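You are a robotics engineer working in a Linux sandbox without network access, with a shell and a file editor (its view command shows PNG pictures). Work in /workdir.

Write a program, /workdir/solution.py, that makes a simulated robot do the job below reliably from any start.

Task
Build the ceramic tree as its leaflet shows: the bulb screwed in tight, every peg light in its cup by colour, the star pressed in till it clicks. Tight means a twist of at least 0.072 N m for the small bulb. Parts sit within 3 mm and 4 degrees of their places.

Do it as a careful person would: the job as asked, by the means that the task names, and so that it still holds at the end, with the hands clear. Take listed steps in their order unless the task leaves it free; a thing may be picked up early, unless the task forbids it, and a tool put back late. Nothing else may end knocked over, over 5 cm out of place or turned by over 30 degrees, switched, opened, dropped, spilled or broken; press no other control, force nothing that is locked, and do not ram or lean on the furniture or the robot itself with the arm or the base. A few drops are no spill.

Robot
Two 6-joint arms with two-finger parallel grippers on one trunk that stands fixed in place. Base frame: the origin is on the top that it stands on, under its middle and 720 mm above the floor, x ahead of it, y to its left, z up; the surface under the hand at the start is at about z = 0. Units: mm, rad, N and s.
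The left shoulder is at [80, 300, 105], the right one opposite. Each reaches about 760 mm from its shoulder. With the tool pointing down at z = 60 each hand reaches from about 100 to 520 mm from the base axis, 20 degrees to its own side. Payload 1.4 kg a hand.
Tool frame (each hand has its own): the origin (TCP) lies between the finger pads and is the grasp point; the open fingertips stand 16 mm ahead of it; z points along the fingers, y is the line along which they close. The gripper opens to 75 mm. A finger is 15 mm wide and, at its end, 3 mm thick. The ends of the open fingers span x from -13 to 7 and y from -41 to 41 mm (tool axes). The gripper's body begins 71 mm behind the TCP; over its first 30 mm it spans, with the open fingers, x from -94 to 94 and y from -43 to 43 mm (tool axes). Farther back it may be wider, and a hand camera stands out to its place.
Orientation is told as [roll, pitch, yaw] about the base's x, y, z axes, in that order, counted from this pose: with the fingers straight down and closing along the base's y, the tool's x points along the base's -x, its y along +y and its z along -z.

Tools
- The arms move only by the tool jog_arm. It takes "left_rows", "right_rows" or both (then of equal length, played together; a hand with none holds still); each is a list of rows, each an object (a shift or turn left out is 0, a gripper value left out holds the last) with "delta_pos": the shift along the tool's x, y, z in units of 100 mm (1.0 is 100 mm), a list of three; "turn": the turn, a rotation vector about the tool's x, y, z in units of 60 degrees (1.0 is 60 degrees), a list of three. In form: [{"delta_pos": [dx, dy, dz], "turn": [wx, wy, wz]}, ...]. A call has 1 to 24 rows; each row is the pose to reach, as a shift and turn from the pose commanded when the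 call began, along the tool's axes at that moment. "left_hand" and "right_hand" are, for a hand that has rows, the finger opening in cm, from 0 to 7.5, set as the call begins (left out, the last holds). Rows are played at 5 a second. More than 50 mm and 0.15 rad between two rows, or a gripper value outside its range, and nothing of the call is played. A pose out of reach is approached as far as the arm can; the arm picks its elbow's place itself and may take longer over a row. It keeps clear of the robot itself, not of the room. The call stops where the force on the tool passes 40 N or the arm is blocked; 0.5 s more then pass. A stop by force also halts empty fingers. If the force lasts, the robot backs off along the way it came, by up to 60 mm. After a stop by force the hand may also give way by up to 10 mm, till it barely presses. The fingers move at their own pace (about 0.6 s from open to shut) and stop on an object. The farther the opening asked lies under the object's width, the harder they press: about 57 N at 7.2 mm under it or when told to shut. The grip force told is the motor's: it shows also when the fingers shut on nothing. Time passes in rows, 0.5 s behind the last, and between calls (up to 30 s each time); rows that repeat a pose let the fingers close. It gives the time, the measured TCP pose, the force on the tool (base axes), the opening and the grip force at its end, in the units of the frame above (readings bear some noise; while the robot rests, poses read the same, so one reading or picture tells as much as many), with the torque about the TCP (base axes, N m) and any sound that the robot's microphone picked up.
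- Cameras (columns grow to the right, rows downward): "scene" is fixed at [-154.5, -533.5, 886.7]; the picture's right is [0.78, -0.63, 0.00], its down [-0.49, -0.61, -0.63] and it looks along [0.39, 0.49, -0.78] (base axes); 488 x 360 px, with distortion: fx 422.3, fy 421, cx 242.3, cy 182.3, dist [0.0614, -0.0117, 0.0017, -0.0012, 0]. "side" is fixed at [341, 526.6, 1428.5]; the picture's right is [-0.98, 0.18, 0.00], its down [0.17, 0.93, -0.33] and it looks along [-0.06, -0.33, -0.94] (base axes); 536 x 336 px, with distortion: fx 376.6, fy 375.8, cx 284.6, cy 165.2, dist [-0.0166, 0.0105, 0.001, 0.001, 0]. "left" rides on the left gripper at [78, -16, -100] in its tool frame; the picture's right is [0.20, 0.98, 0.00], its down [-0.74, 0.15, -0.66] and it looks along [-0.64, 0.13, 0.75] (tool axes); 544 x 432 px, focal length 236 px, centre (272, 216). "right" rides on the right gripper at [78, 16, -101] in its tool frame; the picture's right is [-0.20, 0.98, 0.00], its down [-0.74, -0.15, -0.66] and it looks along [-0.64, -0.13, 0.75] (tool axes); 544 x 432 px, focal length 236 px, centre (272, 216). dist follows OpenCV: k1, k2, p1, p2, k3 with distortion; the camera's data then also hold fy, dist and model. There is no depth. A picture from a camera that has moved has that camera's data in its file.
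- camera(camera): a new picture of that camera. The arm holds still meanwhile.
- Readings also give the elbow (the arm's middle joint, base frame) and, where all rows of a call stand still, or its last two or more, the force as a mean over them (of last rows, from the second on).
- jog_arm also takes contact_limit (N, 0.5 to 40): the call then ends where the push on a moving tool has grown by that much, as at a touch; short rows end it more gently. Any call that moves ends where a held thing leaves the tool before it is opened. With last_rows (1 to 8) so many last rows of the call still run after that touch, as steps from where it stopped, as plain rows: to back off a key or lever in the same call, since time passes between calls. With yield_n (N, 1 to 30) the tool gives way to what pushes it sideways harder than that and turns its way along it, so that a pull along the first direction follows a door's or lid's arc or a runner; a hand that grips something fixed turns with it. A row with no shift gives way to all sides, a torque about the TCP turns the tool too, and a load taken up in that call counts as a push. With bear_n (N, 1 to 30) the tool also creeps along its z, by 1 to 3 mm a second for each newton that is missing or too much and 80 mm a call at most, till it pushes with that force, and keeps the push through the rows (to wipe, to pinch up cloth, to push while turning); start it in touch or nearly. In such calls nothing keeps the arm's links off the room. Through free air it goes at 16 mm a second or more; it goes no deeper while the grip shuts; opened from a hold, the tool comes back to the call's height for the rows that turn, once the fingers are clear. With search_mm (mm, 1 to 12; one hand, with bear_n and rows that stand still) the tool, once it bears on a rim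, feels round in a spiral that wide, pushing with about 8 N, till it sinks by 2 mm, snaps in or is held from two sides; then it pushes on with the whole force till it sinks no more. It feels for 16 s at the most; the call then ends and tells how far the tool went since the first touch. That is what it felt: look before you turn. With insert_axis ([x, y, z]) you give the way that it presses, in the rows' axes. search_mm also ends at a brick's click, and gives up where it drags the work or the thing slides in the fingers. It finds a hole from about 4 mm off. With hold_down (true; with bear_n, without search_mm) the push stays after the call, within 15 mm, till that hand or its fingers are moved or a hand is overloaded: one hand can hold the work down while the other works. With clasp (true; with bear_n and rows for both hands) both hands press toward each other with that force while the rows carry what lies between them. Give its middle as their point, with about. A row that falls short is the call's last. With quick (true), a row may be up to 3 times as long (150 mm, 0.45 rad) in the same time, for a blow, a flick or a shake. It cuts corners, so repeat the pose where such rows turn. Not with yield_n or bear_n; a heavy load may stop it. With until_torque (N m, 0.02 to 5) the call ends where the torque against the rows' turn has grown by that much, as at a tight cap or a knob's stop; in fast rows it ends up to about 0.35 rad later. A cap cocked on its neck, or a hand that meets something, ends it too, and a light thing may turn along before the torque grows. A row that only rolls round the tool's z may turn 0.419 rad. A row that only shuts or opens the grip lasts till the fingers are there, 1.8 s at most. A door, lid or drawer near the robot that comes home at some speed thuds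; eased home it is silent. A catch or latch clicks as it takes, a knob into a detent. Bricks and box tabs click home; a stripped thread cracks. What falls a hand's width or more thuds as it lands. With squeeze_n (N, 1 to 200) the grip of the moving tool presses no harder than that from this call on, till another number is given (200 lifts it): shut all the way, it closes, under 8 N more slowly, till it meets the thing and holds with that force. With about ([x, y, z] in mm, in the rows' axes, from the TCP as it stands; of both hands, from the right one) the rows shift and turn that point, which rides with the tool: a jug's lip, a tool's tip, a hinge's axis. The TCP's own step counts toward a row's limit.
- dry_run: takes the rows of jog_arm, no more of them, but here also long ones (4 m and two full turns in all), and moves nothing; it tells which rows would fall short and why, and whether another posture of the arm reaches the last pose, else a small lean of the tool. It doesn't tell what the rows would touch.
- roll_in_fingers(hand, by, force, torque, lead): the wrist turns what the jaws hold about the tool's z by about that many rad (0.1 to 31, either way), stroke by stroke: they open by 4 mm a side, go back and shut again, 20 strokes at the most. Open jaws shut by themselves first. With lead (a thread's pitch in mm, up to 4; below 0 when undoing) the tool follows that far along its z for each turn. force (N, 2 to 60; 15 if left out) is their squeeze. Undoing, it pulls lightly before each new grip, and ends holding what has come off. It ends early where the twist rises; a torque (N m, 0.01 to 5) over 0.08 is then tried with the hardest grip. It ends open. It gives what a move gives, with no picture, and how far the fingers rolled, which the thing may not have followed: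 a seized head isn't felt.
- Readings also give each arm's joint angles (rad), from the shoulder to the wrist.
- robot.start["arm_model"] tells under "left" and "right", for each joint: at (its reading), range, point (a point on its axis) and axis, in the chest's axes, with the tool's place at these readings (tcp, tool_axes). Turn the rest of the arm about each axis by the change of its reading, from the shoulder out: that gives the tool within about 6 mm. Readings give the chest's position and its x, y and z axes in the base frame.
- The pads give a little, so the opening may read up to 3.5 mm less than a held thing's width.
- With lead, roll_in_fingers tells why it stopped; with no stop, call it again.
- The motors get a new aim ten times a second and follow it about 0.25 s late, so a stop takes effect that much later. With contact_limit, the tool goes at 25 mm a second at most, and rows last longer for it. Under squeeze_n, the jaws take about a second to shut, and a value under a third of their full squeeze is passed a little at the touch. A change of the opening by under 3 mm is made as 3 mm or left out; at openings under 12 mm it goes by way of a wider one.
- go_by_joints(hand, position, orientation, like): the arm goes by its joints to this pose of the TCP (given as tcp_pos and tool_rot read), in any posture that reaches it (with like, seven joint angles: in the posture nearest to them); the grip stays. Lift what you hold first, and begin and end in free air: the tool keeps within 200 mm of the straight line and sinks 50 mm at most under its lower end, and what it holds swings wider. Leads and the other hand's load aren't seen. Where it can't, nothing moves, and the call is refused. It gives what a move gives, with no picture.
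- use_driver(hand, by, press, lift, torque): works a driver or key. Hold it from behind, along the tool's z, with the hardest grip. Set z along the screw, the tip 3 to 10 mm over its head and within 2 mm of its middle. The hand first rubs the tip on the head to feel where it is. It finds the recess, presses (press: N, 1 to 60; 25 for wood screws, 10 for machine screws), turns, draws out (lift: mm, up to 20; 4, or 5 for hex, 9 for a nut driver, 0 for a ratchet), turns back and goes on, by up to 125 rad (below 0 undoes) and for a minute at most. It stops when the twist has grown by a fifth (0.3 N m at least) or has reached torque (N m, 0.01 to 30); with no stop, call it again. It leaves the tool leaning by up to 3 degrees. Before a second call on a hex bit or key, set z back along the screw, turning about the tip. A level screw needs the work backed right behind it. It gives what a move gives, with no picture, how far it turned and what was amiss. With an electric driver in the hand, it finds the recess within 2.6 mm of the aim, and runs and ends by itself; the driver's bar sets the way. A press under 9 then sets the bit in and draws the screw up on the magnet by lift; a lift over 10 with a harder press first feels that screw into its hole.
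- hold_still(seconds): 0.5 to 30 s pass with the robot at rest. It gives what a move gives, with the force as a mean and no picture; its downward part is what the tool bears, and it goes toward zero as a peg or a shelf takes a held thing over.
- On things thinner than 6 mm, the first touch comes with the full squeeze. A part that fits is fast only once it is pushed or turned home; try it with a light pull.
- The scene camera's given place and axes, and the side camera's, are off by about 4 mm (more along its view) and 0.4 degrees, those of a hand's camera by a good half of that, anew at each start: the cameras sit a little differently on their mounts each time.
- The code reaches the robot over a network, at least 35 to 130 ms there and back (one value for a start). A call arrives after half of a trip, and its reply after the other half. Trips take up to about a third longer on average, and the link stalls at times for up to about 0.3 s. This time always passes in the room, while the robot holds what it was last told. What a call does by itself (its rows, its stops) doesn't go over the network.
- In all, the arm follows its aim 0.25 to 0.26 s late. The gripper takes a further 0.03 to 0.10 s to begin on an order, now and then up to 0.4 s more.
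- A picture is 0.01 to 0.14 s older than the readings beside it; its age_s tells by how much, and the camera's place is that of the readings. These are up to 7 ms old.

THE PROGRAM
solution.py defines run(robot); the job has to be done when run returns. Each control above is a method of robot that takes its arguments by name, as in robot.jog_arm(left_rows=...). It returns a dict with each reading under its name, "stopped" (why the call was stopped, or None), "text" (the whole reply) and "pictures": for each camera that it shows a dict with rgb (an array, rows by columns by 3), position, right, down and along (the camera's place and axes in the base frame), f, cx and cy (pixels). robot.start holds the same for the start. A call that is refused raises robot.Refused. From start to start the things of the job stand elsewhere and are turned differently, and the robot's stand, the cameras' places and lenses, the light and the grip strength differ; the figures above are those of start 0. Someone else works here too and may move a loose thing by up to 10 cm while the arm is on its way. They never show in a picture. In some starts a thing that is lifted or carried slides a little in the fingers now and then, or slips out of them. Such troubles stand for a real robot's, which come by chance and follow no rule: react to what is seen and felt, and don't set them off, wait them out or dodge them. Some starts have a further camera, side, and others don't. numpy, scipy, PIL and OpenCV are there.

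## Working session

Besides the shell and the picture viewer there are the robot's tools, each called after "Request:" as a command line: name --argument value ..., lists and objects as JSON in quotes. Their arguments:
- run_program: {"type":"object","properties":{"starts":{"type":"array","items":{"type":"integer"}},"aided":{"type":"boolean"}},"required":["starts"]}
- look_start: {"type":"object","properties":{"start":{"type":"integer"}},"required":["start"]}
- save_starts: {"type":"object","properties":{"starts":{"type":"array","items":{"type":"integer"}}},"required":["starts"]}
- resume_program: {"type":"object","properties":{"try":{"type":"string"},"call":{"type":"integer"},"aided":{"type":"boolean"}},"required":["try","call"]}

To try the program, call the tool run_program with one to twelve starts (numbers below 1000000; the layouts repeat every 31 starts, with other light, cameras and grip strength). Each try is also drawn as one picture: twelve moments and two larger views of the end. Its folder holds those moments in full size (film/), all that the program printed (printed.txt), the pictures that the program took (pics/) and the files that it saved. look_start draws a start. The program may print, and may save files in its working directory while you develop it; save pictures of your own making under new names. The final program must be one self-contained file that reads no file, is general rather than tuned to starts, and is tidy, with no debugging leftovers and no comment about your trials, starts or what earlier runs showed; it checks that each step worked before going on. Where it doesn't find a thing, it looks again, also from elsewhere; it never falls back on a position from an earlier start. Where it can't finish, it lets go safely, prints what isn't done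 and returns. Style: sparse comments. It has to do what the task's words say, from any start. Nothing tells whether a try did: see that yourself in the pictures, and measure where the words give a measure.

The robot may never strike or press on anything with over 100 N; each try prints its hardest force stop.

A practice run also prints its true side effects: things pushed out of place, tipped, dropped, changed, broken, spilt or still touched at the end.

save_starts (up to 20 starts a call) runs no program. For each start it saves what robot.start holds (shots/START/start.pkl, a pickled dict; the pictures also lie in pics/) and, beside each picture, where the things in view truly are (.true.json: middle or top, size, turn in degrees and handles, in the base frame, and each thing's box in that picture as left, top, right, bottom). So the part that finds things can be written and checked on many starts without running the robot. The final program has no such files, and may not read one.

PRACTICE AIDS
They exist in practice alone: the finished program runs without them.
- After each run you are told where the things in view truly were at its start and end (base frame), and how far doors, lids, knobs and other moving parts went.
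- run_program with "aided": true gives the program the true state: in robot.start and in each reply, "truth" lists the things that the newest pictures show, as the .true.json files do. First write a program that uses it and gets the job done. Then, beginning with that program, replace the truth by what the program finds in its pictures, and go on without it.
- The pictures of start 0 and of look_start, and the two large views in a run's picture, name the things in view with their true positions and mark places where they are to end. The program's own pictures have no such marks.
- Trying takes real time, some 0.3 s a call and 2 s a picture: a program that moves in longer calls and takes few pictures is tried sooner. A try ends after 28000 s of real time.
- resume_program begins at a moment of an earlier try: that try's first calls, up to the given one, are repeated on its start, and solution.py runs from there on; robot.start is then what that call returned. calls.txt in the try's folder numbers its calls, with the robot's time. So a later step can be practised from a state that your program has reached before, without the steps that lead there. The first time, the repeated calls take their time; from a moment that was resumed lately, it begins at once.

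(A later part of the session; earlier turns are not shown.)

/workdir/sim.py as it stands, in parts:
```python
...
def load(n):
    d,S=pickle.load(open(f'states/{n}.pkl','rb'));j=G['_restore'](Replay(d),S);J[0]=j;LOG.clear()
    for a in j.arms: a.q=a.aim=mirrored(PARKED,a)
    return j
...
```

```bash
cd /workdir; cat src/70_job.py 2>/dev/null || (ls src; cat src/70_job*)
```

```text
# ---------------------------------------------------------------- the job

# Postures of the left arm, high over its half of the table; the right arm mirrors them.
OUTLOOKS = np.array([
    [-0.5, 0.3, 1.2, 1.4, -0.2, -1.2], [-0.1, 0.4, 1.5, 1.4, 0.8, -1.0], [0.6, -0.3, 1.8, 1.3, -0.1, -1.1],
    [0.8, 0.0, 2.0, 1.2, 0.5, -1.5], [0.3, -0.2, 2.2, 1.4, 0.9, -1.1], [-0.4, -0.3, 2.2, 0.4, 0.5, -1.6],
    [-0.5, -0.4, 2.0, 1.3, 0.5, -0.8], [0.8, -0.3, 2.0, 1.4, 0.0, 1.2], [0.1, -0.2, 1.8, 1.4, 0.3, 1.6],
    [-0.1, -0.1, 2.0, 1.2, -0.7, 1.6], [-0.5, 0.1, 1.9, 1.0, -1.0, 1.4]])
RAISED = np.array([0.0, 0.2, 1.3, 1.3, 0.0, 0.0])
PARKED = np.array([0.4, -0.4, 1.8, 1.3, 0.0, 0.0])
# Where to feel for a hole: along the line of sight, in which a picture tells least, and across it.
PROBES = [(0, 0), (2, 0), (-2, 0), (1, 1.7), (-1, -1.7), (-1, 1.7), (1, -1.7), (4, 0), (-4, 0)]


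def mirrored(q, arm):
    return q * [arm.sign, 1, 1, 1, arm.sign, arm.sign]


def as_it_is(part):
    return part


def plan_points(step):
    return np.stack(np.meshgrid(np.arange(0, 640, step), np.arange(-680, 680, step), indexing='ij'), -1)


def rough_board(shape, views, sign):
    """The best overlap of a board's outline with the wood on one side of the table."""
    grid = plan_points(5.0)
    points = np.dstack([grid, np.full(grid.shape[:2], BOARD_TOP)])
    votes = np.zeros(grid.shape[:2], 'f4')
    for view in views:
        labels = view.colours(points)
        votes += (labels & WOOD > 0) * 1.0 - (labels & TABLE > 0)
    size = tuple((shape.half[1::-1] / 2.5).astype(int))
    overlap = cv2.boxFilter(np.sign(votes), -1, size, borderType=cv2.BORDER_CONSTANT)
    best = np.where(sign * grid[..., 1] > 100, overlap, -1).argmax()
    return Thing(shape, standing([*grid.reshape(-1, 2)[best], 0]))


class Job:
    def __init__(self, robot):
        self.robot, self.arms = robot, [Arm(robot, 'left'), Arm(robot, 'right')]
        self.room = self.calibration = None
        self.busy = self.target = None  # the arm that isn't parked, and the seat that it makes for
        self.failures = 0  # in a row

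    # -------- looking

    def survey(self):
        views = []
        for arm in self.arms:
            arm.errors = ARM_USUAL
            arm.relax()
            arm.glide([mirrored(RAISED, arm)])
            for q in OUTLOOKS:
                arm.glide([mirrored(q, arm)])
                views.append(arm.look())
            arm.glide([mirrored(PARKED, arm)])
        boards = [rough_board(WORK_BOARD, views, 1), rough_board(PARTS_BOARD, views, -1)]
        self.calibration = Calibration(self.arms, boards)
        if self.calibration.learn(views, (50, 30, 14, 6, 3, 2)) < 0.75:
            raise Trouble('the boards were not found')
        self.calibration.fix_boards()
        self.room = Room(self.arms, boards)
        self.find_missing(views)
        for part in self.room.parts:
            part.sure = True

    def find_missing(self, views):
        for shape in sorted(dict.fromkeys(PARTS), key=lambda shape: -shape.reach):
            find(self.room, shape, views)

    def look(self, arm):
        """A new picture; it refines the calibration and shows which loose parts have moved."""
        view = arm.look()
        self.calibration.learn([view], (3, 2))
        view.eye = arm.eye(view.state)
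        if arm.held:
            self.measure_held(arm, view)
            return view
        for part in self.room.parts:
            if part.seat not in self.room.built:
                value = credit(self.room, part.shape, part.pose, [view], part)
                if value is not None and (part.lost or norm(part.pose[0] - view.eye[0]) < 290):
                    part.lost = value < 0.3
        self.find_missing([view])
        return view

    def measure_held(self, arm, view):
        """Refines how the part lies in the fingers; it may have slid or swung between the pads."""
        shape, was = arm.held.shape, arm.held.pose
        if arm.width < shape.width - 6:
            raise Trouble(f'the {shape.name} is not in the fingers')
        if not self.room.in_sight(view.eye[0], compose(arm.pose(), was)[0] + 5 * UP):
            return
        view = view.from_tool()

        def refined(pose, shift, swing, reaches):
            doubt = carry(pose[0] - PAD) @ np.diag([shift, 0.6, shift, 0.015, swing, 0.015])
            return fit(shape, pose, [view], doubt, reaches)

        def merit(pose):
            hits, count = agreement(shape, pose, view, 0.7)
            return likeness(shape, pose, view)[0] + hits / max(count, 60)

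        slid = [(PAD + [x, 0, z] + spin(1, a) @ (was[0] - PAD), spin(1, a) @ was[1])
                for x in range(-6, 7, 3) for z in range(-6, 10, 3) for a in rad([-50, -25, 0, 25, 50, 180])]
        slid = [was] + sorted(slid, key=lambda pose: -likeness(shape, pose, view)[0])[:5]
        moved = max((refined(pose, 2.5, 0.2, (9, 5, 3, 2)) for pose in slid),
                    key=lambda pose: merit(pose) - 0.01 * min(norm(gap(pose, was) * [1, 1, 1, 12, 12, 12]), 20))
        kept = refined(was, 0.8, 0.03, (5, 3, 2))
        p, R = moved if merit(moved) > max(merit(kept) + 0.2, 1) else kept
        if shape is STAR and abs(R[1, 1]) > 0.98:  # its faces lie flat on the pads
            R = rot(np.cross(R[:, 1], R[1, 1] * EY)) @ R
        arm.held.pose = p, R

    def locate(self, host, view):
        """Where a picture shows a seat's host to be. What stands on a tier moves with it."""
        tier = host in self.room.parts
        pose = fit(host.shape, host.pose, [view], np.diag([1, 1, 0.7, 0.004, 0.004, 0.03 if tier else 0.003]))
        if agreement(host.shape, pose, view)[0] < 25:
            return host.pose
        if tier:
            host.pose = pose
            for part in self.room.parts:
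                if part.seat and part.seat.host is host:
                    part.pose = part.seat.pose()
        return pose

    def loose(self, shape):
        return [part for part in self.room.known(shape) if part.seat not in self.room.built]

    def tour(self, point=None):
        """Pictures from the outlooks that are clear and, if a point is given, face it."""
        if self.busy:
            yield self.look(self.busy)
        for arm in sorted(self.arms, key=lambda arm: arm is not self.busy):
            for q in mirrored(OUTLOOKS, arm):
                eye, axes = arm.eye((q,))
                facing = point is None or angle(unit(point - eye), axes[:, 2]) < 0.7 and norm(point - eye) < 420
                if facing and self.room.clearances(arm, q, arm.spheres()).min() > 15:
                    self.travel(arm, q)
                    yield self.look(arm)

    def search(self, shape):
        """Looks over the table till a missing part of this shape shows."""
        views, known = [], len(self.room.known(shape))
        for view in self.tour():
            views.append(view)
            if len(self.room.known(shape)) > known:
                return
        self.room.mirages.clear()
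        find(self.room, shape, views)
        if len(self.room.known(shape)) <= known:
            raise Trouble(f'a {shape.name} is not to be seen')

    def examine(self, part):
        """Looks at a newly found part from close above, to be sure of it and of how it lies."""
        shape, point, views = part.shape, part.point(part.shape.middle), []

        def nearby():
            return [other for other in self.room.known(shape)
                    if not other.sure and norm(other.point(shape.middle) - point) < 40 + shape.radius]

        for arm, q in vantages(self.room, point, shape.radius):
            self.travel(arm, q)
            views.append(self.look(arm))
        for other in nearby():
            other.lost = True
        find(self.room, shape, views)
        if not nearby():
            self.room.mirages.append(point)
        for other in nearby():
            other.sure = True

    def inspect(self):
        """Looks the tree over; a light that doesn't show in its cup counts as lost."""
        views = list(self.tour(self.room.stand.point(100)))
        for part in self.room.parts:
            if part.seat in self.room.built and isinstance(part.seat.host.shape, Tier):
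                value = credit(self.room, part.shape, part.pose, views, part)
                part.lost = value is not None and value < 0.3

    # -------- moving

    def travel(self, arm, goal):
        if self.busy not in (None, arm):
            self.park()
        self.busy = arm
        for corner in route(self.room, arm, goal):
            arm.glide([corner], 25 if arm.held else 35)

    def park(self):
        if self.busy:
            self.travel(self.busy, mirrored(PARKED, self.busy))
            self.busy = None

    def reach(self, arm, part, grip, form=as_it_is):
        """Brings the open fingers round a part, or round what form makes of it."""
        shape = part.shape

        def tool():
            return tuple(poses[grip] for poses in grip_poses(self.room, form(part).shape, form(part).pose)[0])

        planned = tool()
        part.snags[self.arms.index(arm)] += 4 * ((GRIPS * GRIPS[grip]).sum((2, 3)) > 2.85)
        arm.grip(form(part).shape.width + SPARE)
        self.travel(arm, arm.joints(shifted(planned, min(HOVER, part.seat.lift if part.seat else HOVER) * UP)))
        view = self.look(arm)
        may_roll = isinstance(shape, Lamp) and not upright(part.pose)
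        if may_roll and (credit(self.room, shape, part.pose, [view], part) or 1) < 0.7:
            part.lost = True
            find(self.room, shape, [view])
        if not part.lost:
            part.pose = fit(shape, part.pose, [view], doubt_about(shape, part.pose, 1.0, 0.5, 0.02, 0.05), (7, 4, 2))
        if part.lost or norm(gap(tool(), planned) * [1, 1, 1, 20, 20, 20]) > 6:
            raise Trouble(f'the {shape.name} has moved')
        arm.slide(shifted(tool(), 12 * UP))
        arm.settle(shifted(tool(), 12 * UP), PAD, 1.5)
        arm.settle(tool(), PAD, 0.55)
        if norm(arm.miss(tool(), PAD)[:3]) > 3:
            raise Trouble(f'the fingers did not get round the {shape.name}')

    def grasp(self, arm, part, widest=0):
        shape, hold = part.shape, compose(invert(arm.pose()), part.pose)
        with contextlib.suppress(Trouble):
            arm.grip(0, shape.squeeze, 8)
        if not shape.width - 5 < arm.width < max(shape.width, widest) + 4:
            part.lost = True
            raise Trouble(f'the fingers missed the {shape.name}')
        self.room.parts.remove(part)
        part.snags[:] = 0
        off_middle = (hold[0] + shape.waist * hold[1][:, 2])[1]
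        arm.held, part.pose, part.seat = part, shifted(hold, -off_middle * EY), None

    def release(self, arm):
        part, arm.held = arm.held, None
        part.pose = compose(arm.pose(), part.pose)
        self.room.parts.append(part)
        arm.grip(max(part.shape.width, arm.width) + SPARE, part.shape.squeeze, 6)
        arm.slide(shifted(arm.pose(), HOVER * UP))
        return part

    def take(self, arm, part, grip, form=as_it_is):
        lift = part.seat.lift if part.seat else HOVER
        self.reach(arm, part, grip, form)
        self.grasp(arm, part, form(part).shape.width)
        arm.slide(shifted(arm.pose(), lift * UP), 6)
        self.look(arm)

    def fetch(self, part):
        """Lifts a lying lamp that no square grip reaches into the open."""
        def bundle(stand_in, height, shift):
            spot = part.point(height)
            return Thing(stand_in, standing([*(spot + shift)[:2], self.room.floor(spot)]))

        ways = catches(part.shape)
        costs = part.snags + [[grip_costs(self.room, arm, way[0], bundle(*way).pose) + extra for arm in self.arms]
                              for *way, extra in ways]
        if np.isinf(costs.min()):
            raise Trouble(f'the {part.shape.name} is out of reach')
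        k, side, *grip = np.unravel_index(costs.argmin(), costs.shape)
        arm, way = self.arms[side], ways[k][:3]
        self.reach(arm, part, tuple(grip), lambda _: bundle(*way))
        stand_in = Thing(way[0], compose(invert(arm.pose()), bundle(*way).pose))
        self.grasp(arm, part, part.shape.height)
        with contextlib.suppress(Trouble):  # the lamp may swing into line as it leaves the table
            arm.slide(shifted(arm.pose(), 6 * UP), 3)
        arm.slide(shifted(arm.pose(), HOVER * UP), 6)
        self.lay_down(arm, stand_in)

    def lay_down(self, arm, stand_in=None):
        """Lets the held part go just over a free spot, whichever way it lies in the fingers."""
        shape = arm.held.shape
        if not stand_in:
            stand_in = Thing(Bundle(shape, shape.height), ((arm.spheres()[:, 2:].sum(1).max() + 1.5) * UP, DOWNWARD))
        options = [(*placing(self.room, arm, stand_in, seat), seat) for seat in open_spots(self.room, stand_in.shape)]
        if not any(np.isfinite(cost) for _, cost, _ in options):
            raise Trouble(f'there is no free spot for the {shape.name}')
        turn, _, seat = min(options, key=lambda option: option[1])
        goal = compose(compose(seat.pose(), turn), invert(stand_in.pose))
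        self.travel(arm, arm.joints(shifted(goal, HOVER * UP)))
        arm.slide(shifted(goal, 4 * UP), 5)
        arm.settle(goal, PAD, 0.8)
        part = self.release(arm)
        part.lost, part.sure = True, False
        self.look(arm)

    def aside(self, arm):
        shape = arm.held.shape
        seats = (open_spots if isinstance(shape, Lamp) and self.failures > 3 else spare_seats)(self.room, shape)
        return min(seats, key=lambda seat: placing(self.room, arm, arm.held, seat)[1], default=self.target)

    def put(self, arm, seat):
        """Sets the held part into a seat or, if it is held too awkwardly for that, aside."""
        part = arm.held
        if np.isinf(placing(self.room, arm, part, seat)[1]):
            seat = self.aside(arm)
        turn, cost = placing(self.room, arm, part, seat, min(self.failures, 3))
        if np.isinf(cost):
            return self.lay_down(arm)
        place, above = seat.pose(), seat.depth + 4

        def tool(height):
            return shifted(compose(compose(place, turn), invert(part.pose)), height * UP)

        self.travel(arm, arm.joints(tool(seat.lift)))
        for _ in range(4):
            view = self.look(arm)
            if seat.host and not isinstance(part.shape, Tier):
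                place = compose(self.locate(seat.host, view), seat.place)
            miss, lowest = arm.miss(tool(above), part.pose[0]), tuple(a[None] for a in tool(0))
            if norm(miss[3:]) > 0.12 and np.isinf(pose_costs(self.room, arm, lowest, arm.width + 8, seat.lift, 0)):
                raise Trouble(f'the {part.shape.name} has turned in the fingers')
            if norm(miss[:3]) <= 3:
                break
            arm.slide(tool(above + 1), 5)
            arm.settle(tool(above), part.pose[0], 0.9)
        self.lower(arm, seat, tool(0))
        self.check(arm, self.release(arm), seat)

    def feel_in(self, arm, rim, depth):
        """Dips the held part's foot into a hole, here and there if it meets the rim; returns the shift that went in."""
        foot = arm.held.pose[0]
        sight = unit((rim[1] @ (foot - arm.mount[0])) * [1, 1, 0])
        for along, across in PROBES:
            shift = along * sight + across * np.cross(UP, sight)
            arc = arm.slopes(foot)[:3, 1] / arm.slopes(foot)[2, 1]
            arm.settle(shifted(rim, shift + 4 * arc), foot, 0.35, way=arc)
            for force in (0, 2.5, 4.5):
                sunk = arm.miss(rim, foot)[2]
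                if sunk < depth + 0.5:
                    arm.dip(foot, 3 - min(sunk, 0), force)
            *drift, sunk = arm.miss(shifted(rim, shift), foot)[:3]
            if sunk > depth and norm(drift) < 3.2:
                return shift
            arm.dip(foot, -4.5 - sunk)
        arm.slide(shifted(rim, 14 * UP))
        raise Trouble(f'the {arm.held.shape.name} did not go in')

    def lower(self, arm, seat, goal):
        """Takes the held part down to the bottom of its seat; if it won't go there, it is lifted off again."""
        shape, foot = arm.held.shape, arm.held.pose[0]
        arm.sounds = ''
        if seat.host:
            goal = shifted(goal, self.feel_in(arm, shifted(goal, seat.depth * UP), min(4.5, seat.depth / 2)))
        if isinstance(shape, Tier):
            arm.settle(shifted(goal, 3 * UP), foot, 0.4, 5)
        arm.settle(goal, foot, 0.5, 3)
        crowning = shape is STAR and seat in self.room.built
        if not (self.press(arm) if crowning else arm.miss(goal, foot)[2] > -4.5 and self.shows_in(arm, seat)):
            arm.slide(shifted(goal, (seat.depth + 14) * UP))
            raise Trouble(f'the {shape.name} did not go home')
        if shape is BULB and seat in self.room.built:
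            arm.bear(5)
            arm.bear(0)
        if crowning:
            with contextlib.suppress(Trouble):
                off = (seat.host.seat.pose()[0] - self.locate(seat.host, arm.look())[0]) * [1, 1, 0]
                arm.settle(shifted(arm.pose(), off), foot, 1.0, 4)

    def shows_in(self, arm, seat):
        """Whether a peg light that is still held shows in its cup, and has not slid down beside it."""
        if not (seat.host in self.room.parts and isinstance(arm.held.shape, Lamp)):
            return True
        view = self.look(arm)
        p, R = compose(arm.pose(), arm.held.pose)
        return norm((p - compose(self.locate(seat.host, view), seat.place)[0])[:2]) < 6 and angle(R[:, 2]) < rad(25)

    def press(self, arm):
        """Pushes down, harder and harder, till a catch is heard to take."""
        def clicked():
            return 'snap' in arm.sounds or 'click' in arm.sounds

        with contextlib.suppress(Trouble):
            for force in range(6, 40, 3):
                if not clicked():
                    arm.bear(force)
            arm.bear(0)
        return clicked()

    def check(self, arm, part, seat):
        """Sees whether a part that was let go sits in its seat; if not, it counts as loose."""
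        shape = part.shape
        part.seat, part.sure = seat if seat.host else None, bool(seat.host)
        view = self.look(arm)
        if not seat.host:
            return
        tier = isinstance(shape, Tier)
        place = seat.pose() if tier else compose(self.locate(seat.host, view), seat.place)
        doubt = np.diag([1.5, 1.5, 1.5, 0.02, 0.02, 0.06] if tier else [0.7, 0.7, 3, 0.04, 0.04, 0.05])
        pose = fit(shape, place, [view], doubt, (9, 5, 3, 2))
        off, value = gap(pose, place), credit(self.room, shape, pose, [view], part)
        gone = value is not None and value < 0.4
        part.pose = pose if tier else seat.pose()
        clicked = shape is STAR and seat in self.room.built
        if not clicked and (gone or norm(off[:3]) > (3.5 if tier else 5.5) or norm(off[3:5]) > rad(5 if tier else 10)):
            part.pose, part.seat, part.lost, part.sure = pose, None, gone, not gone
            raise Trouble(f'the {shape.name} does not sit right')

    def recover(self):
        """Gets the hand free after a step that went wrong."""
        self.failures += 1
        arm = self.busy
        if not arm:
            return
        if arm.held and arm.width < arm.held.shape.width - 6:
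            arm.held = None
        with contextlib.suppress(Trouble):
            if not arm.held and arm.reply[f'{arm.side}_finger_force'] > 2:
                arm.grip(min(max(arm.width, 12) + SPARE, 75))
            if self.room.clearances(arm, arm.q, arm.spheres()).min() < 8:
                arm.slide(shifted(arm.pose(), 25 * UP))

    def holding(self):
        return self.busy and self.busy.held

    def withdraw(self):
        """Sets down what is still held and takes the hands away."""
        for _ in range(3):
            try:
                if self.holding():
                    self.put(self.busy, self.aside(self.busy))
                return self.park()
            except Trouble:
                self.recover()
        if self.holding():
            arm = self.busy
            for _ in range(10):
                arm.slide(shifted(arm.pose(), (2 - self.room.clearances(arm, arm.q, arm.spheres()).min()) * UP))
            self.release(arm)

    # -------- building

    def pick(self, shape, parts, seats):
        """Takes up the part that is the easiest to bring to one of the seats, or does what has to come first."""
        def by_tips(part):
            return Thing(STAR_TIPS, part.pose, part.seat)

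        doubtful = [part for part in parts if not part.sure]
        if not parts:
            return self.search(shape)
        if doubtful:
            return self.examine(doubtful[0])
        plans = [(as_it_is, 1), (as_it_is, 0.2), (by_tips, 0.5)][:3 if shape is STAR else 2]
        for form, margin in plans:
            k, arm, grip, self.target = next_move(self.room, [*map(form, parts)], seats, min(self.failures, 3), margin)
            if isinstance(shape, Lamp) and not upright(parts[k].pose) and (not arm or parts[k].snags.max() > 10):
                return self.fetch(parts[k])
            if arm:
                return self.take(arm, parts[k], grip, form)
        parts[k].sure = False
        raise Trouble(f'no grip brings the {shape.name} to its place')

    def transfer(self, shape, parts, seats):
        """One try at bringing one of the parts, or the one that is held, nearer to one of the seats."""
        try:
            if not self.holding():
                self.pick(shape, parts, seats)
            if self.holding():
                stuck = not self.target or self.failures % 5 == 4
                self.put(self.busy, self.aside(self.busy) if stuck else self.target)
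                self.failures = 0
        except Trouble:
            self.recover()

    def install(self, shape, seats):
        """Fills the seats with parts of one shape."""
        self.room.built.update(dict.fromkeys(seats, shape))
        self.failures = 0
        for _ in range(16 + 6 * len(seats)):
            if not self.room.empty_seats(shape):
                return
            if self.failures < 10:
                self.transfer(shape, self.loose(shape), self.room.empty_seats(shape))
        self.withdraw()
        raise Trouble(f'the {shape.name} could not be brought to its place')

    def make_room(self):
        """Takes away the parts that the large tier would cover, touch or hem in at an arm's foot."""
        def too_near(part):
            middle = part.point(part.shape.height / 2)
            at_foot = any(norm((middle - arm.footing()[0])[:2]) < 105 for arm in self.arms)
            space = 130 if at_foot else 25 if part.shape.height > 60 else 15
            return part.shape is not LARGE and not part.seat and self.room.off_tree(middle) < space

        self.failures = 0
        for _ in range(24):
            near = self.holding() or next(filter(too_near, self.room.parts), None)
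            if not near:
                return
            if self.failures < 10:
                self.transfer(near.shape, [] if near.lost else [near], spare_seats(self.room, near.shape))
        raise Trouble('there is no room for the tree')

    def straighten(self, tier):
        """Brings a seated tier to the tree's axis and the leaflet's bearing."""
        for _ in range(3):
            seat, off = tier.seat, gap(tier.seat.pose(), tier.pose)
            if norm(off[:2]) < 1.8 and abs(off[5]) < rad(1.8):
                return
            costs = np.array([grip_costs(self.room, arm, tier.shape, tier.pose) for arm in self.arms])
            if np.isinf(costs.min()):
                return
            side, *grip = np.unravel_index(costs.argmin(), costs.shape)
            arm, self.target = self.arms[side], seat
            self.reach(arm, tier, tuple(grip))
            self.grasp(arm, tier)
            self.look(arm)
            goal = compose(seat.pose(), invert(tier.pose))
            arm.slide(shifted(goal, 2 * UP), 2)
            arm.settle(shifted(goal, 2 * UP), tier.pose[0], 0.35)
            arm.settle(goal, tier.pose[0], 0.5, 2)
            self.check(arm, self.release(arm), seat)

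    def stroke(self, arm, bulb, turns, squeeze):
        """Turns the bulb once through the given grips and returns the twists that the wrist met."""
        tools = bulb.point(BULB.waist) - turns @ PAD, turns
        path, twists = arm.joints(tools), []
        arm.settle((tools[0][0], turns[0]), PAD, 0.6)
        arm.grip(0, squeeze, 8)
        if arm.width < BULB.width - 6:
            bulb.seat, bulb.lost = None, True
            raise Trouble('the bulb is not in its socket')
        for half in np.array_split(path[1:], 2):
            arm.glide(half, 40, False, 2)
            twists.append(STIFFNESS[5] * (half[-1] - arm.q)[5])
        arm.grip(BULB.width + SPARE)
        arm.glide(path[::-1], 42, False)
        view, stand = self.look(arm), self.room.stand
        seen = self.locate(stand, view)
        stand.pose = shifted(stand.pose, (seen[0] - stand.pose[0]) * [0.5, 0.5, 0])
        guess = compose(seen, standing([0, 0, bulb.pose[0][2] - stand.pose[0][2]]))
        foot = fit(BULB, guess, [view], np.diag([0.2, 0.2, 2, 0.005, 0.005, 0.005]), (5, 3, 2))[0]
        bulb.pose = shifted(stand.pose, np.clip((foot - seen[0])[2], BULB_HOME - 1, BULB_LOOSE + 2) * UP)
        return twists

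    def tighten(self, bulb):
        """Screws the bulb down, till the fingers slip on it with well over the twist that is asked."""
        costs = np.array([grip_costs(self.room, arm, BULB, bulb.pose)[:, VERTICAL] for arm in self.arms])
        for steps in (18, 12, 6):
            sums = sum(np.roll(costs, k, 1) for k in range(steps + 1))
            if np.isfinite(sums.min()):
                break
        else:
            raise Trouble('there is no room to turn the bulb')
        side, first = np.unravel_index(sums.argmin(), sums.shape)
        arm, stand, squeeze, idle = self.arms[side], self.room.stand, 6, [0.07]
        self.reach(arm, bulb, (first, VERTICAL))
        turns = stand.pose[1] @ GRIPS[first - np.arange(steps + 1), VERTICAL]
        turned = 0
        while turned < 220:
            # Fingers that slip on a tight bulb walk off it in a long stroke.
            length = steps if squeeze == 6 else 6
            twists, turned = self.stroke(arm, bulb, turns[:length + 1], squeeze), turned + length
            proud = bulb.pose[0][2] - stand.pose[0][2] - BULB_HOME
            if proud > 2:
                idle += twists
            elif squeeze > 6 and min(twists) - np.median(idle) > 1.5 * TIGHT:
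                return arm.slide(shifted(arm.pose(), HOVER * UP))
            if squeeze > 6 or turned > 130 or proud < 2 and max(twists) - np.median(idle) > 0.5 * TIGHT:
                squeeze = np.clip(squeeze + 2, 14, 20)
        raise Trouble('the bulb is not tight')

    def screw_in(self, socket):
        self.install(BULB, [socket])
        self.tighten(self.room.filling(socket))

    def stack(self, shape, seat):
        self.install(shape, [seat])
        self.straighten(self.room.filling(seat))

    def insist(self, step, *details):
        for _ in range(2):
            try:
                return step(*details)
            except Trouble:
                self.recover()
        step(*details)

    def build(self):
        self.insist(self.survey)
        stand, lights = self.room.stand, []
        self.insist(self.screw_in, Seat(stand, standing([0, 0, BULB_LOOSE]), 5))
        self.make_room()
        for shape, height, turn, pegs in LEAFLET:
            over_bulb = BULB_HOME + BULB.height + 14 - height
            seat = Seat(stand, standing([0, 0, height], rad(turn)), COLLAR, max(HOVER, over_bulb))
            self.insist(self.stack, shape, seat)
            tier = self.room.filling(seat)
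            cups = [Seat(tier, standing(cup - PEG_STEM * UP), PEG_STEM) for cup in shape.cups]
            for peg in dict.fromkeys(pegs):
                lights.append((peg, [cup for cup, wanted in zip(cups, pegs) if wanted is peg]))
                with contextlib.suppress(Trouble):
                    self.install(*lights[-1])
            self.insist(self.stack, shape, seat)
        self.install(STAR, [Seat(tier, standing([0, 0, SMALL.height - STAR_STEM]), STAR_STEM, STAR_LIFT)])
        self.insist(self.inspect)
        for peg, cups in lights:
            self.install(peg, cups)


def run(robot):
    job = Job(robot)
    try:
        job.build()
    except Trouble as trouble:
        fitted = [shape for seat, shape in job.room.built.items() if job.room.filling(seat)] if job.room else []
        left = [shape.name for shape in dict.fromkeys(PARTS) if fitted.count(shape) < PARTS.count(shape)]
        print(f'The tree is not finished: {trouble}. Not in place: {", ".join(left) or "nothing else"}.')
    with contextlib.suppress(Trouble):
        job.withdraw()
```

View /workdir/runs/025_start1263/film.png

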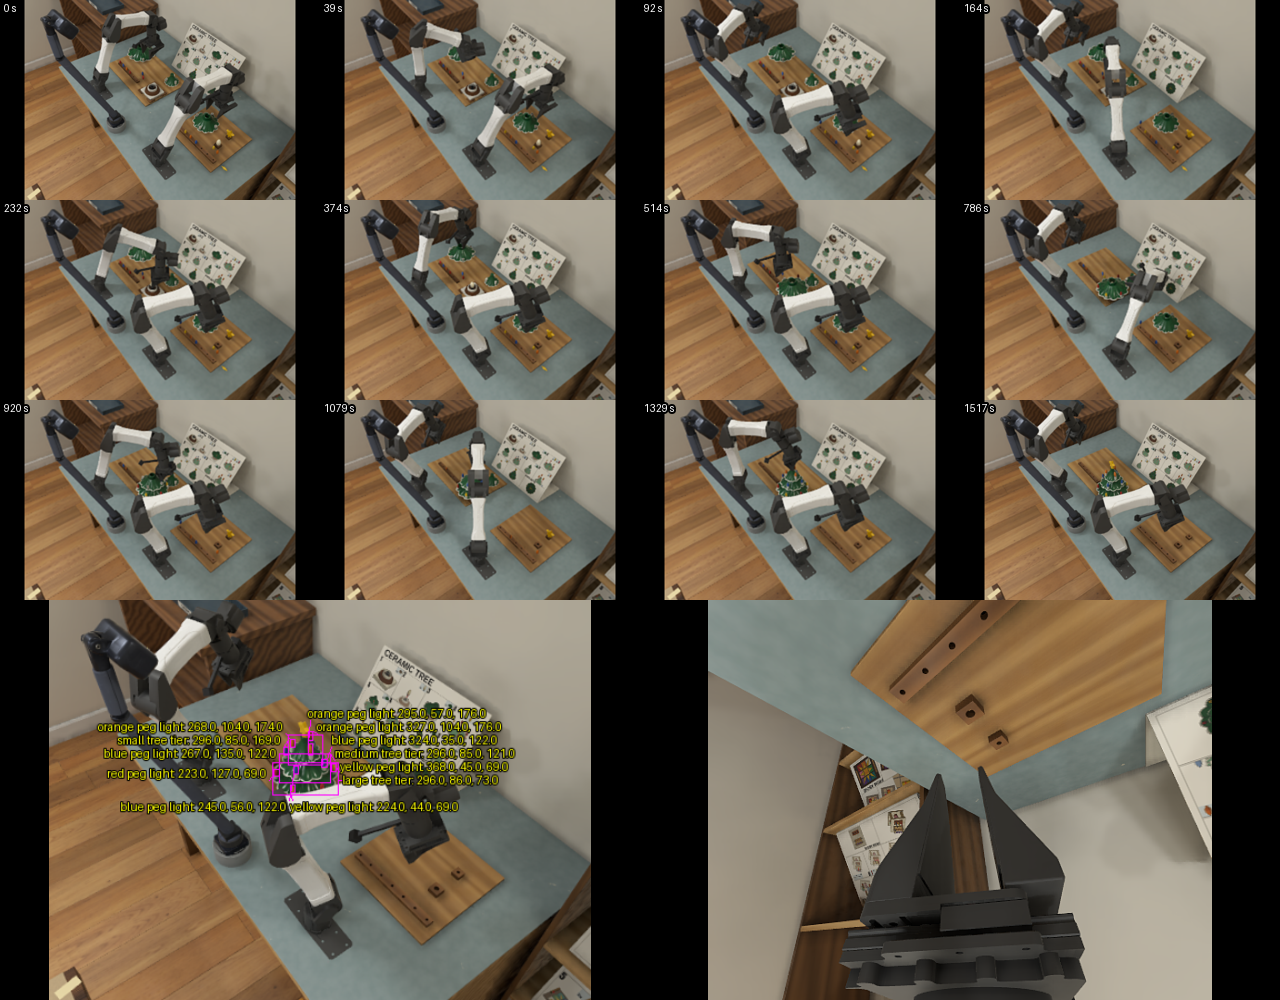

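```bash
cd /workdir; export OMP_NUM_THREADS=1; ls runs/025_start1263/pics | grep png | tr '\n' ' '; echo; tail -150 runs/025_start1263/calls.txt | cut -c1-110 | awk '{printf "%s | ", $0} END{print ""}' | cut -c1-7000; cat runs/025_start1263/pics/942_left.json
```

```text
000_left.png 000_right.png 000_scene.png 000_side.png 005_left.png 007_left.png 010_left.png 012_left.png 015_left.png 017_left.png 020_left.png 022_left.png 025_left.png 027_left.png 030_left.png 038_right.png 040_right.png 043_right.png 045_right.png 048_right.png 050_right.png 053_right.png 055_right.png 058_right.png 060_right.png 063_right.png 070_right.png 077_right.png 081_right.png 085_right.png 101_right.png 108_left.png 126_left.png 139_left.png 151_left.png 163_left.png 175_left.png 186_left.png 194_left.png 199_left.png 209_left.png 212_left.png 222_left.png 225_left.png 242_left.png 246_left.png 254_left.png 257_left.png 260_left.png 266_left.png 270_left.png 274_left.png 280_left.png 284_left.png 287_left.png 296_left.png 299_left.png 304_left.png 311_left.png 315_left.png 317_left.png 324_left.png 327_left.png 332_right.png 341_right.png 343_right.png 345_right.png 357_right.png 360_right.png 365_right.png 372_right.png 376_right.png 379_right.png 393_right.png 396_right.png 401_right.png 407_right.png 410_right.png 415_right.png 422_right.png 424_right.png 426_right.png 430_right.png 438_right.png 444_right.png 447_right.png 471_right.png 474_right.png 479_right.png 485_right.png 488_right.png 497_right.png 507_right.png 526_right.png 531_left.png 537_left.png 546_left.png 550_left.png 558_left.png 561_left.png 566_left.png 574_left.png 577_left.png 581_left.png 591_left.png 594_left.png 596_left.png 604_left.png 607_left.png 612_right.png 624_right.png 627_right.png 631_right.png 635_right.png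 646_right.png 649_right.png 653_right.png 662_right.png 664_right.png 667_right.png 670_right.png 680_right.png 683_right.png 688_left.png 696_left.png 699_left.png 702_left.png 720_left.png 724_right.png 729_right.png 732_right.png 741_right.png 752_right.png 755_right.png 760_left.png 766_left.png 769_left.png 772_left.png 784_left.png 787_left.png 792_right.png 804_right.png 807_right.png 809_right.png 812_right.png 820_right.png 823_right.png 829_left.png 834_left.png 848_left.png 853_right.png 860_right.png 865_right.png 871_right.png 931_right.png 936_right.png 937_right.png 939_right.png 942_left.png 944_left.png 946_left.png 
738 1264.7 s jog_arm | 739 1265.6 s jog_arm | 740 1266.6 s jog_arm | 741 1267.6 s jog_arm | 742 1268.6 s jog_arm | 743 1269.6 s jog_arm | 744 1270.7 s jog_arm | 745 1272.9 s jog_arm | 746 1275.5 s jog_arm | 747 1275.5 s camera | 748 1278.7 s jog_arm | 749 1281.7 s jog_arm | 750 1281.7 s camera | 751 1283.8 s jog_arm | 752 1283.8 s camera | 753 1285.5 s jog_arm | 754 1287.3 s jog_arm | 755 1287.3 s camera | 756 1288.3 s jog_arm | 757 1289.3 s jog_arm | 758 1291.1 s jog_arm | 759 1293.2 s jog_arm | 760 1295.0 s jog_arm | 761 1296.0 s jog_arm | 762 1297.0 s jog_arm | 763 1297.1 s camera | 764 1298.9 s jog_arm | 765 1301.6 s jog_arm | 766 1301.6 s camera | 767 1303.4 s jog_arm | 768 1305.5 s jog_arm | 769 1308.8 s jog_arm | 770 1311.8 s jog_arm | 771 1315.4 s jog_arm | 772 1315.4 s camera | 773 1317.7 s jog_arm | 774 1319.7 s jog_arm | 775 1320.7 s jog_arm | 776 1322.8 s jog_arm | 777 1322.9 s camera | 778 1325.5 s jog_arm | 779 1326.5 s jog_arm | 780 1327.5 s jog_arm | 781 1328.5 s jog_arm | 782 1329.5 s jog_arm | 783 1330.5 s jog_arm | 784 1331.5 s jog_arm | 785 1332.4 s jog_arm | 786 1333.4 s jog_arm | 787 1334.4 s jog_arm | 788 1336.2 s jog_arm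 | 789 1338.8 s jog_arm | 790 1338.9 s camera | 791 1340.7 s jog_arm | 792 1344.3 s jog_arm | 793 1348.0 s jog_arm | 794 1349.6 s jog_arm | 795 1349.7 s camera | 796 1352.0 s jog_arm | 797 1354.3 s jog_arm | 798 1355.4 s jog_arm | 799 1356.3 s jog_arm | 800 1358.5 s jog_arm | 801 1360.7 s jog_arm | 802 1360.8 s camera | 803 1364.2 s jog_arm | 804 1367.0 s jog_arm | 805 1370.0 s jog_arm | 806 1373.2 s jog_arm | 807 1373.2 s camera | 808 1375.2 s jog_arm | 809 1377.0 s jog_arm | 810 1378.0 s jog_arm | 811 1380.0 s jog_arm | 812 1381.0 s jog_arm | 813 1381.0 s camera | 814 1382.2 s jog_arm | 815 1383.2 s jog_arm | 816 1384.2 s jog_arm | 817 1385.2 s jog_arm | 818 1386.2 s jog_arm | 819 1388.0 s jog_arm | 820 1389.0 s jog_arm | 821 1391.4 s jog_arm | 822 1393.5 s jog_arm | 823 1396.0 s jog_arm | 824 1398.2 s jog_arm | 825 1401.2 s jog_arm | 826 1403.2 s jog_arm | 827 1404.1 s jog_arm | 828 1405.3 s jog_arm | 829 1406.2 s jog_arm | 830 1408.1 s jog_arm | 831 1410.7 s jog_arm | 832 1412.5 s jog_arm | 833 1414.4 s jog_arm | 834 1416.6 s jog_arm | 835 1418.6 s jog_arm | 836 1421.6 s jog_arm | 837 1423.4 s jog_arm | 838 1424.6 s jog_arm | 839 1426.8 s jog_arm | 840 1428.5 s jog_arm | 841 1429.5 s jog_arm | 842 1430.5 s jog_arm | 843 1432.9 s jog_arm | 844 1435.1 s jog_arm | 845 1436.1 s jog_arm | 846 1438.4 s jog_arm | 847 1441.3 s jog_arm | 848 1442.5 s jog_arm | 849 1443.6 s jog_arm | 850 1445.6 s jog_arm | 851 1447.8 s jog_arm | 852 1450.2 s jog_arm | 853 1452.2 s jog_arm | 854 1454.5 s jog_arm | 855 1457.7 s jog_arm | 856 1461.9 s jog_arm | 857 1464.1 s jog_arm | 858 1466.1 s jog_arm | 859 1467.1 s jog_arm | 860 1468.0 s jog_arm | 861 1469.0 s jog_arm | 862 1470.0 s jog_arm | 863 1471.8 s jog_arm | 864 1473.9 s jog_arm | 865 1475.7 s jog_arm | 866 1477.5 s jog_arm | 867 1479.3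 s jog_arm | 868 1480.6 s jog_arm | 869 1482.0 s jog_arm | 870 1483.6 s jog_arm | 871 1483.7 s camera | 872 1484.7 s jog_arm | 873 1485.7 s jog_arm | 874 1487.5 s jog_arm | 875 1490.4 s jog_arm | 876 1490.4 s camera | 877 1490.5 s camera | 878 1495.4 s jog_arm | 879 1495.5 s camera | 880 1498.7 s jog_arm | 881 1503.3 s jog_arm | 882 1503.4 s camera | 883 1507.4 s jog_arm | 884 1507.5 s camera | 885 1512.3 s jog_arm | 886 1512.4 s camera | 887 1517.3 s jog_arm | 
{"position": [258.8, 230.7, 301.7], "right": [-0.9884, -0.139, 0.0611], "down": [-0.1488, 0.9672, -0.2059], "along": [-0.0305, -0.2126, -0.9766], "f": 236.2, "cx": 272.0, "cy": 216.0, "age_s": 0.049}
```

```bash
cd /workdir; export OMP_NUM_THREADS=1; mkdir -p v; cat > t80.py <<'EOF'
import sys, glob, json, numpy as np, cv2
# crops of given pictures round a base-frame point
run=sys.argv[1]; P=np.array([float(x) for x in sys.argv[2].split(',')]); half=float(sys.argv[3])
names=sys.argv[4:]
out=[]
for n in names:
    f=glob.glob(f'runs/{run}/pics/{n}_*.png')[0]
    d=json.load(open(f[:-4]+'.json')); im=cv2.imread(f)
    v=P-np.array(d['position']); z=v@d['along']; u=d['cx']+d['f']*(v@d['right'])/z; w=d['cy']+d['f']*(v@d['down'])/z
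    r=max(30,half*d['f']/z)
    M=np.array([[210/r,0,210-u*210/r],[0,210/r,210-w*210/r]])
    c=cv2.warpAffine(im,M,(420,420),flags=cv2.INTER_CUBIC)
    cv2.putText(c,n,(5,20),0,0.6,(255,255,255),2)
    out.append(c)
while len(out)%3: out.append(np.zeros_like(out[0]))
cv2.imwrite('v/a.png',np.vstack([np.hstack(out[i:i+3]) for i in range(0,len(out),3)]))
EOF
python t80.py 025_start1263 296,85,175 75 848 871 931 936 939 942 944 946 823
```

```text
(no output)
```

View /workdir/v/a.png

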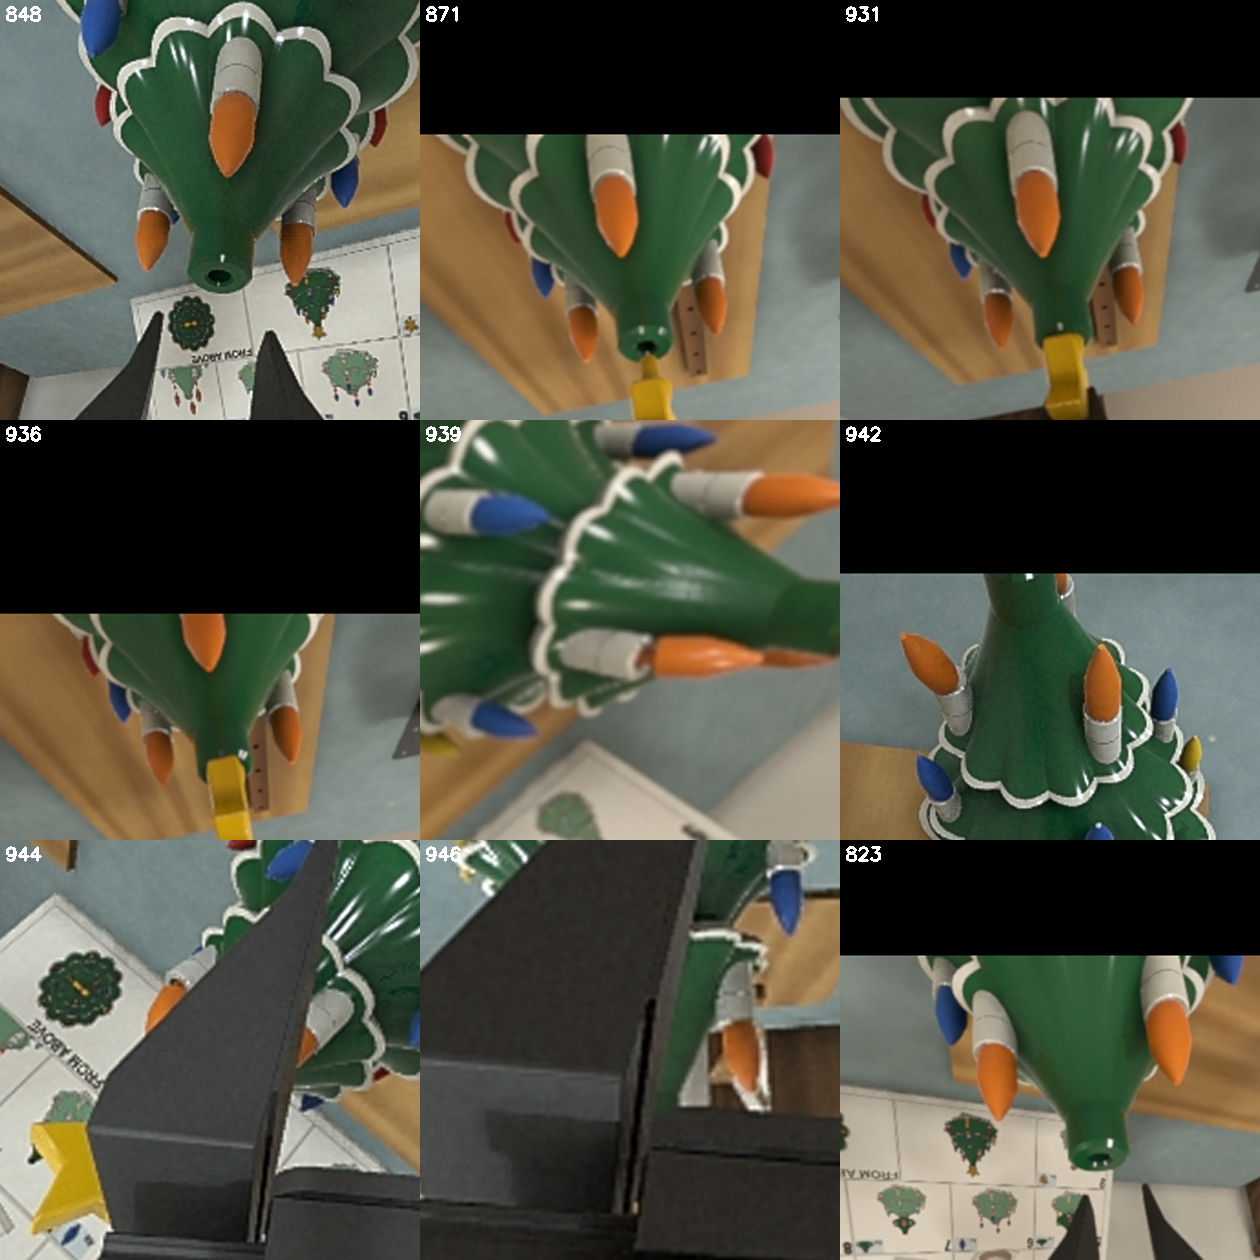

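```bash
cd /workdir; export OMP_NUM_THREADS=1; cat lite.py; cat t64.py; for n in 1244 1253 1254 1259 1260 1261 1262 1264 1265; do echo $n $(ls runs/025_start$n/pics | grep png | sort -n | tail -12 | sed 's/.png//'); done
```

```text
from dev import *
import dev,re,functools,collections
exec(open('xk.py').read().split('CK={}')[0],dev.__dict__)
class Lazy:
    def __init__(s,picture,arm,state): s.state,s.side,s.width=state,arm.side,arm.width
class Run:
    def __init__(s,d):
        s.d=d;V0=dev.View;dev.View=Lazy;s.V={v.call:v for v in logviews(d)[1]};dev.View=V0
        s.R=Replay(d);s.CK=pickle.load(open(d+'/ckpt.pkl','rb'));s.trace=open(d+'/trace.txt').read()
    def truth(s,c): return s.R.log[c-1][2].get('truth') or []
    def scene(s,c):
        j=dev._restore(s.R,copy.deepcopy(s.CK[max(k for k in s.CK if k<=c)]));z=s.V[c];a=j.arms[z.side=='right']
        a.q=z.state[0];a.aim=a.q+z.state[1];a.play=z.state[2];a.width=z.width
        p=s.R.log[c-1][2]['pictures'][z.side];v=View(dict(p,rgb=cv2.imdecode(p['rgb'],1)),a,z.state)
        tiers=[p for p in j.room.parts if isinstance(p.shape,Tier) and p.kind=='built']
        return j,a,v,max(tiers,key=lambda p:p.pose[0][2]) if tiers else j.room.stand
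    def hostcalls(s): return [int(x) for x in re.findall(r'#(\d+) held.*\n\s+host',s.trace)]
from lite import *
ims=[];runs={}
for arg in sys.argv[2:]:
    n,c=arg.split(':');c=int(c)
    if n not in runs: runs={n:Run(f'runs/{sys.argv[1]}_start{n}')}
    r=runs[n];j,a,v,host=r.scene(c);items=[]
    hp=fit(host.shape,host.pose,[v],np.diag([1,1,.7,.004,.004,.03 if host is not j.room.stand else .003]),(5,3,2));items=[(host.shape,hp)]
    if a.held: j.measure_held(a,v);items.append((a.held.shape,compose(a.pose(),a.held.pose)))
    im=overlay(v,items,2.5,2,(compose(a.pose(),(PAD+[0,0,15],np.eye(3)))[0],100));cv2.putText(im,arg,(3,14),0,.5,(0,255,255));ims.append(im)
    print(arg,hp[0].round(1),np.degrees(yaw_of(hp[1])).round(1),agreement(host.shape,hp,v),[(t['centre'],t['yaw']) for t in r.truth(c) if NAMES.get(t['name']) is host.shape])
ims+=[ims[0]*0]*(-len(ims)%3);cv2.imwrite('v/a.png',np.vstack([np.hstack(ims[i:i+3]) for i in range(0,len(ims),3)]))
1244 796_right 804_right 809_right 813_right 831_right 835_right 836_right 839_right 842_left 844_left 846_left 848_left
1253 865_right 870_right 873_right 971_right 974_right 1046_right 1053_right 1054_right 1057_right 1061_left 1066_left 1069_left
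1254 816_left 822_right 829_right 834_right 836_right 850_right 853_right 854_right 857_right 860_left 863_left 867_left
1259 780_right 789_right 798_right 801_right 902_right 942_right 946_right 947_right 950_right 953_left 955_left 957_left
1260 874_right 879_right 886_right 888_right 898_right 905_right 906_right 909_right 913_left 915_left 917_left 919_left
1261 813_left 818_right 823_right 829_right 832_right 849_right 852_right 853_right 856_right 859_left 861_left 863_left
1262 810_right 816_right 832_right 837_right 840_right 857_right 864_right 865_right 868_right 871_left 873_left 875_left
1264 857_right 865_right 870_right 872_right 889_right 893_right 894_right 897_right 900_left 902_left 904_left 906_left
1265 777_left 782_right 792_right 797_right 800_right 877_right 884_right 885_right 888_right 891_left 893_left 895_left
```

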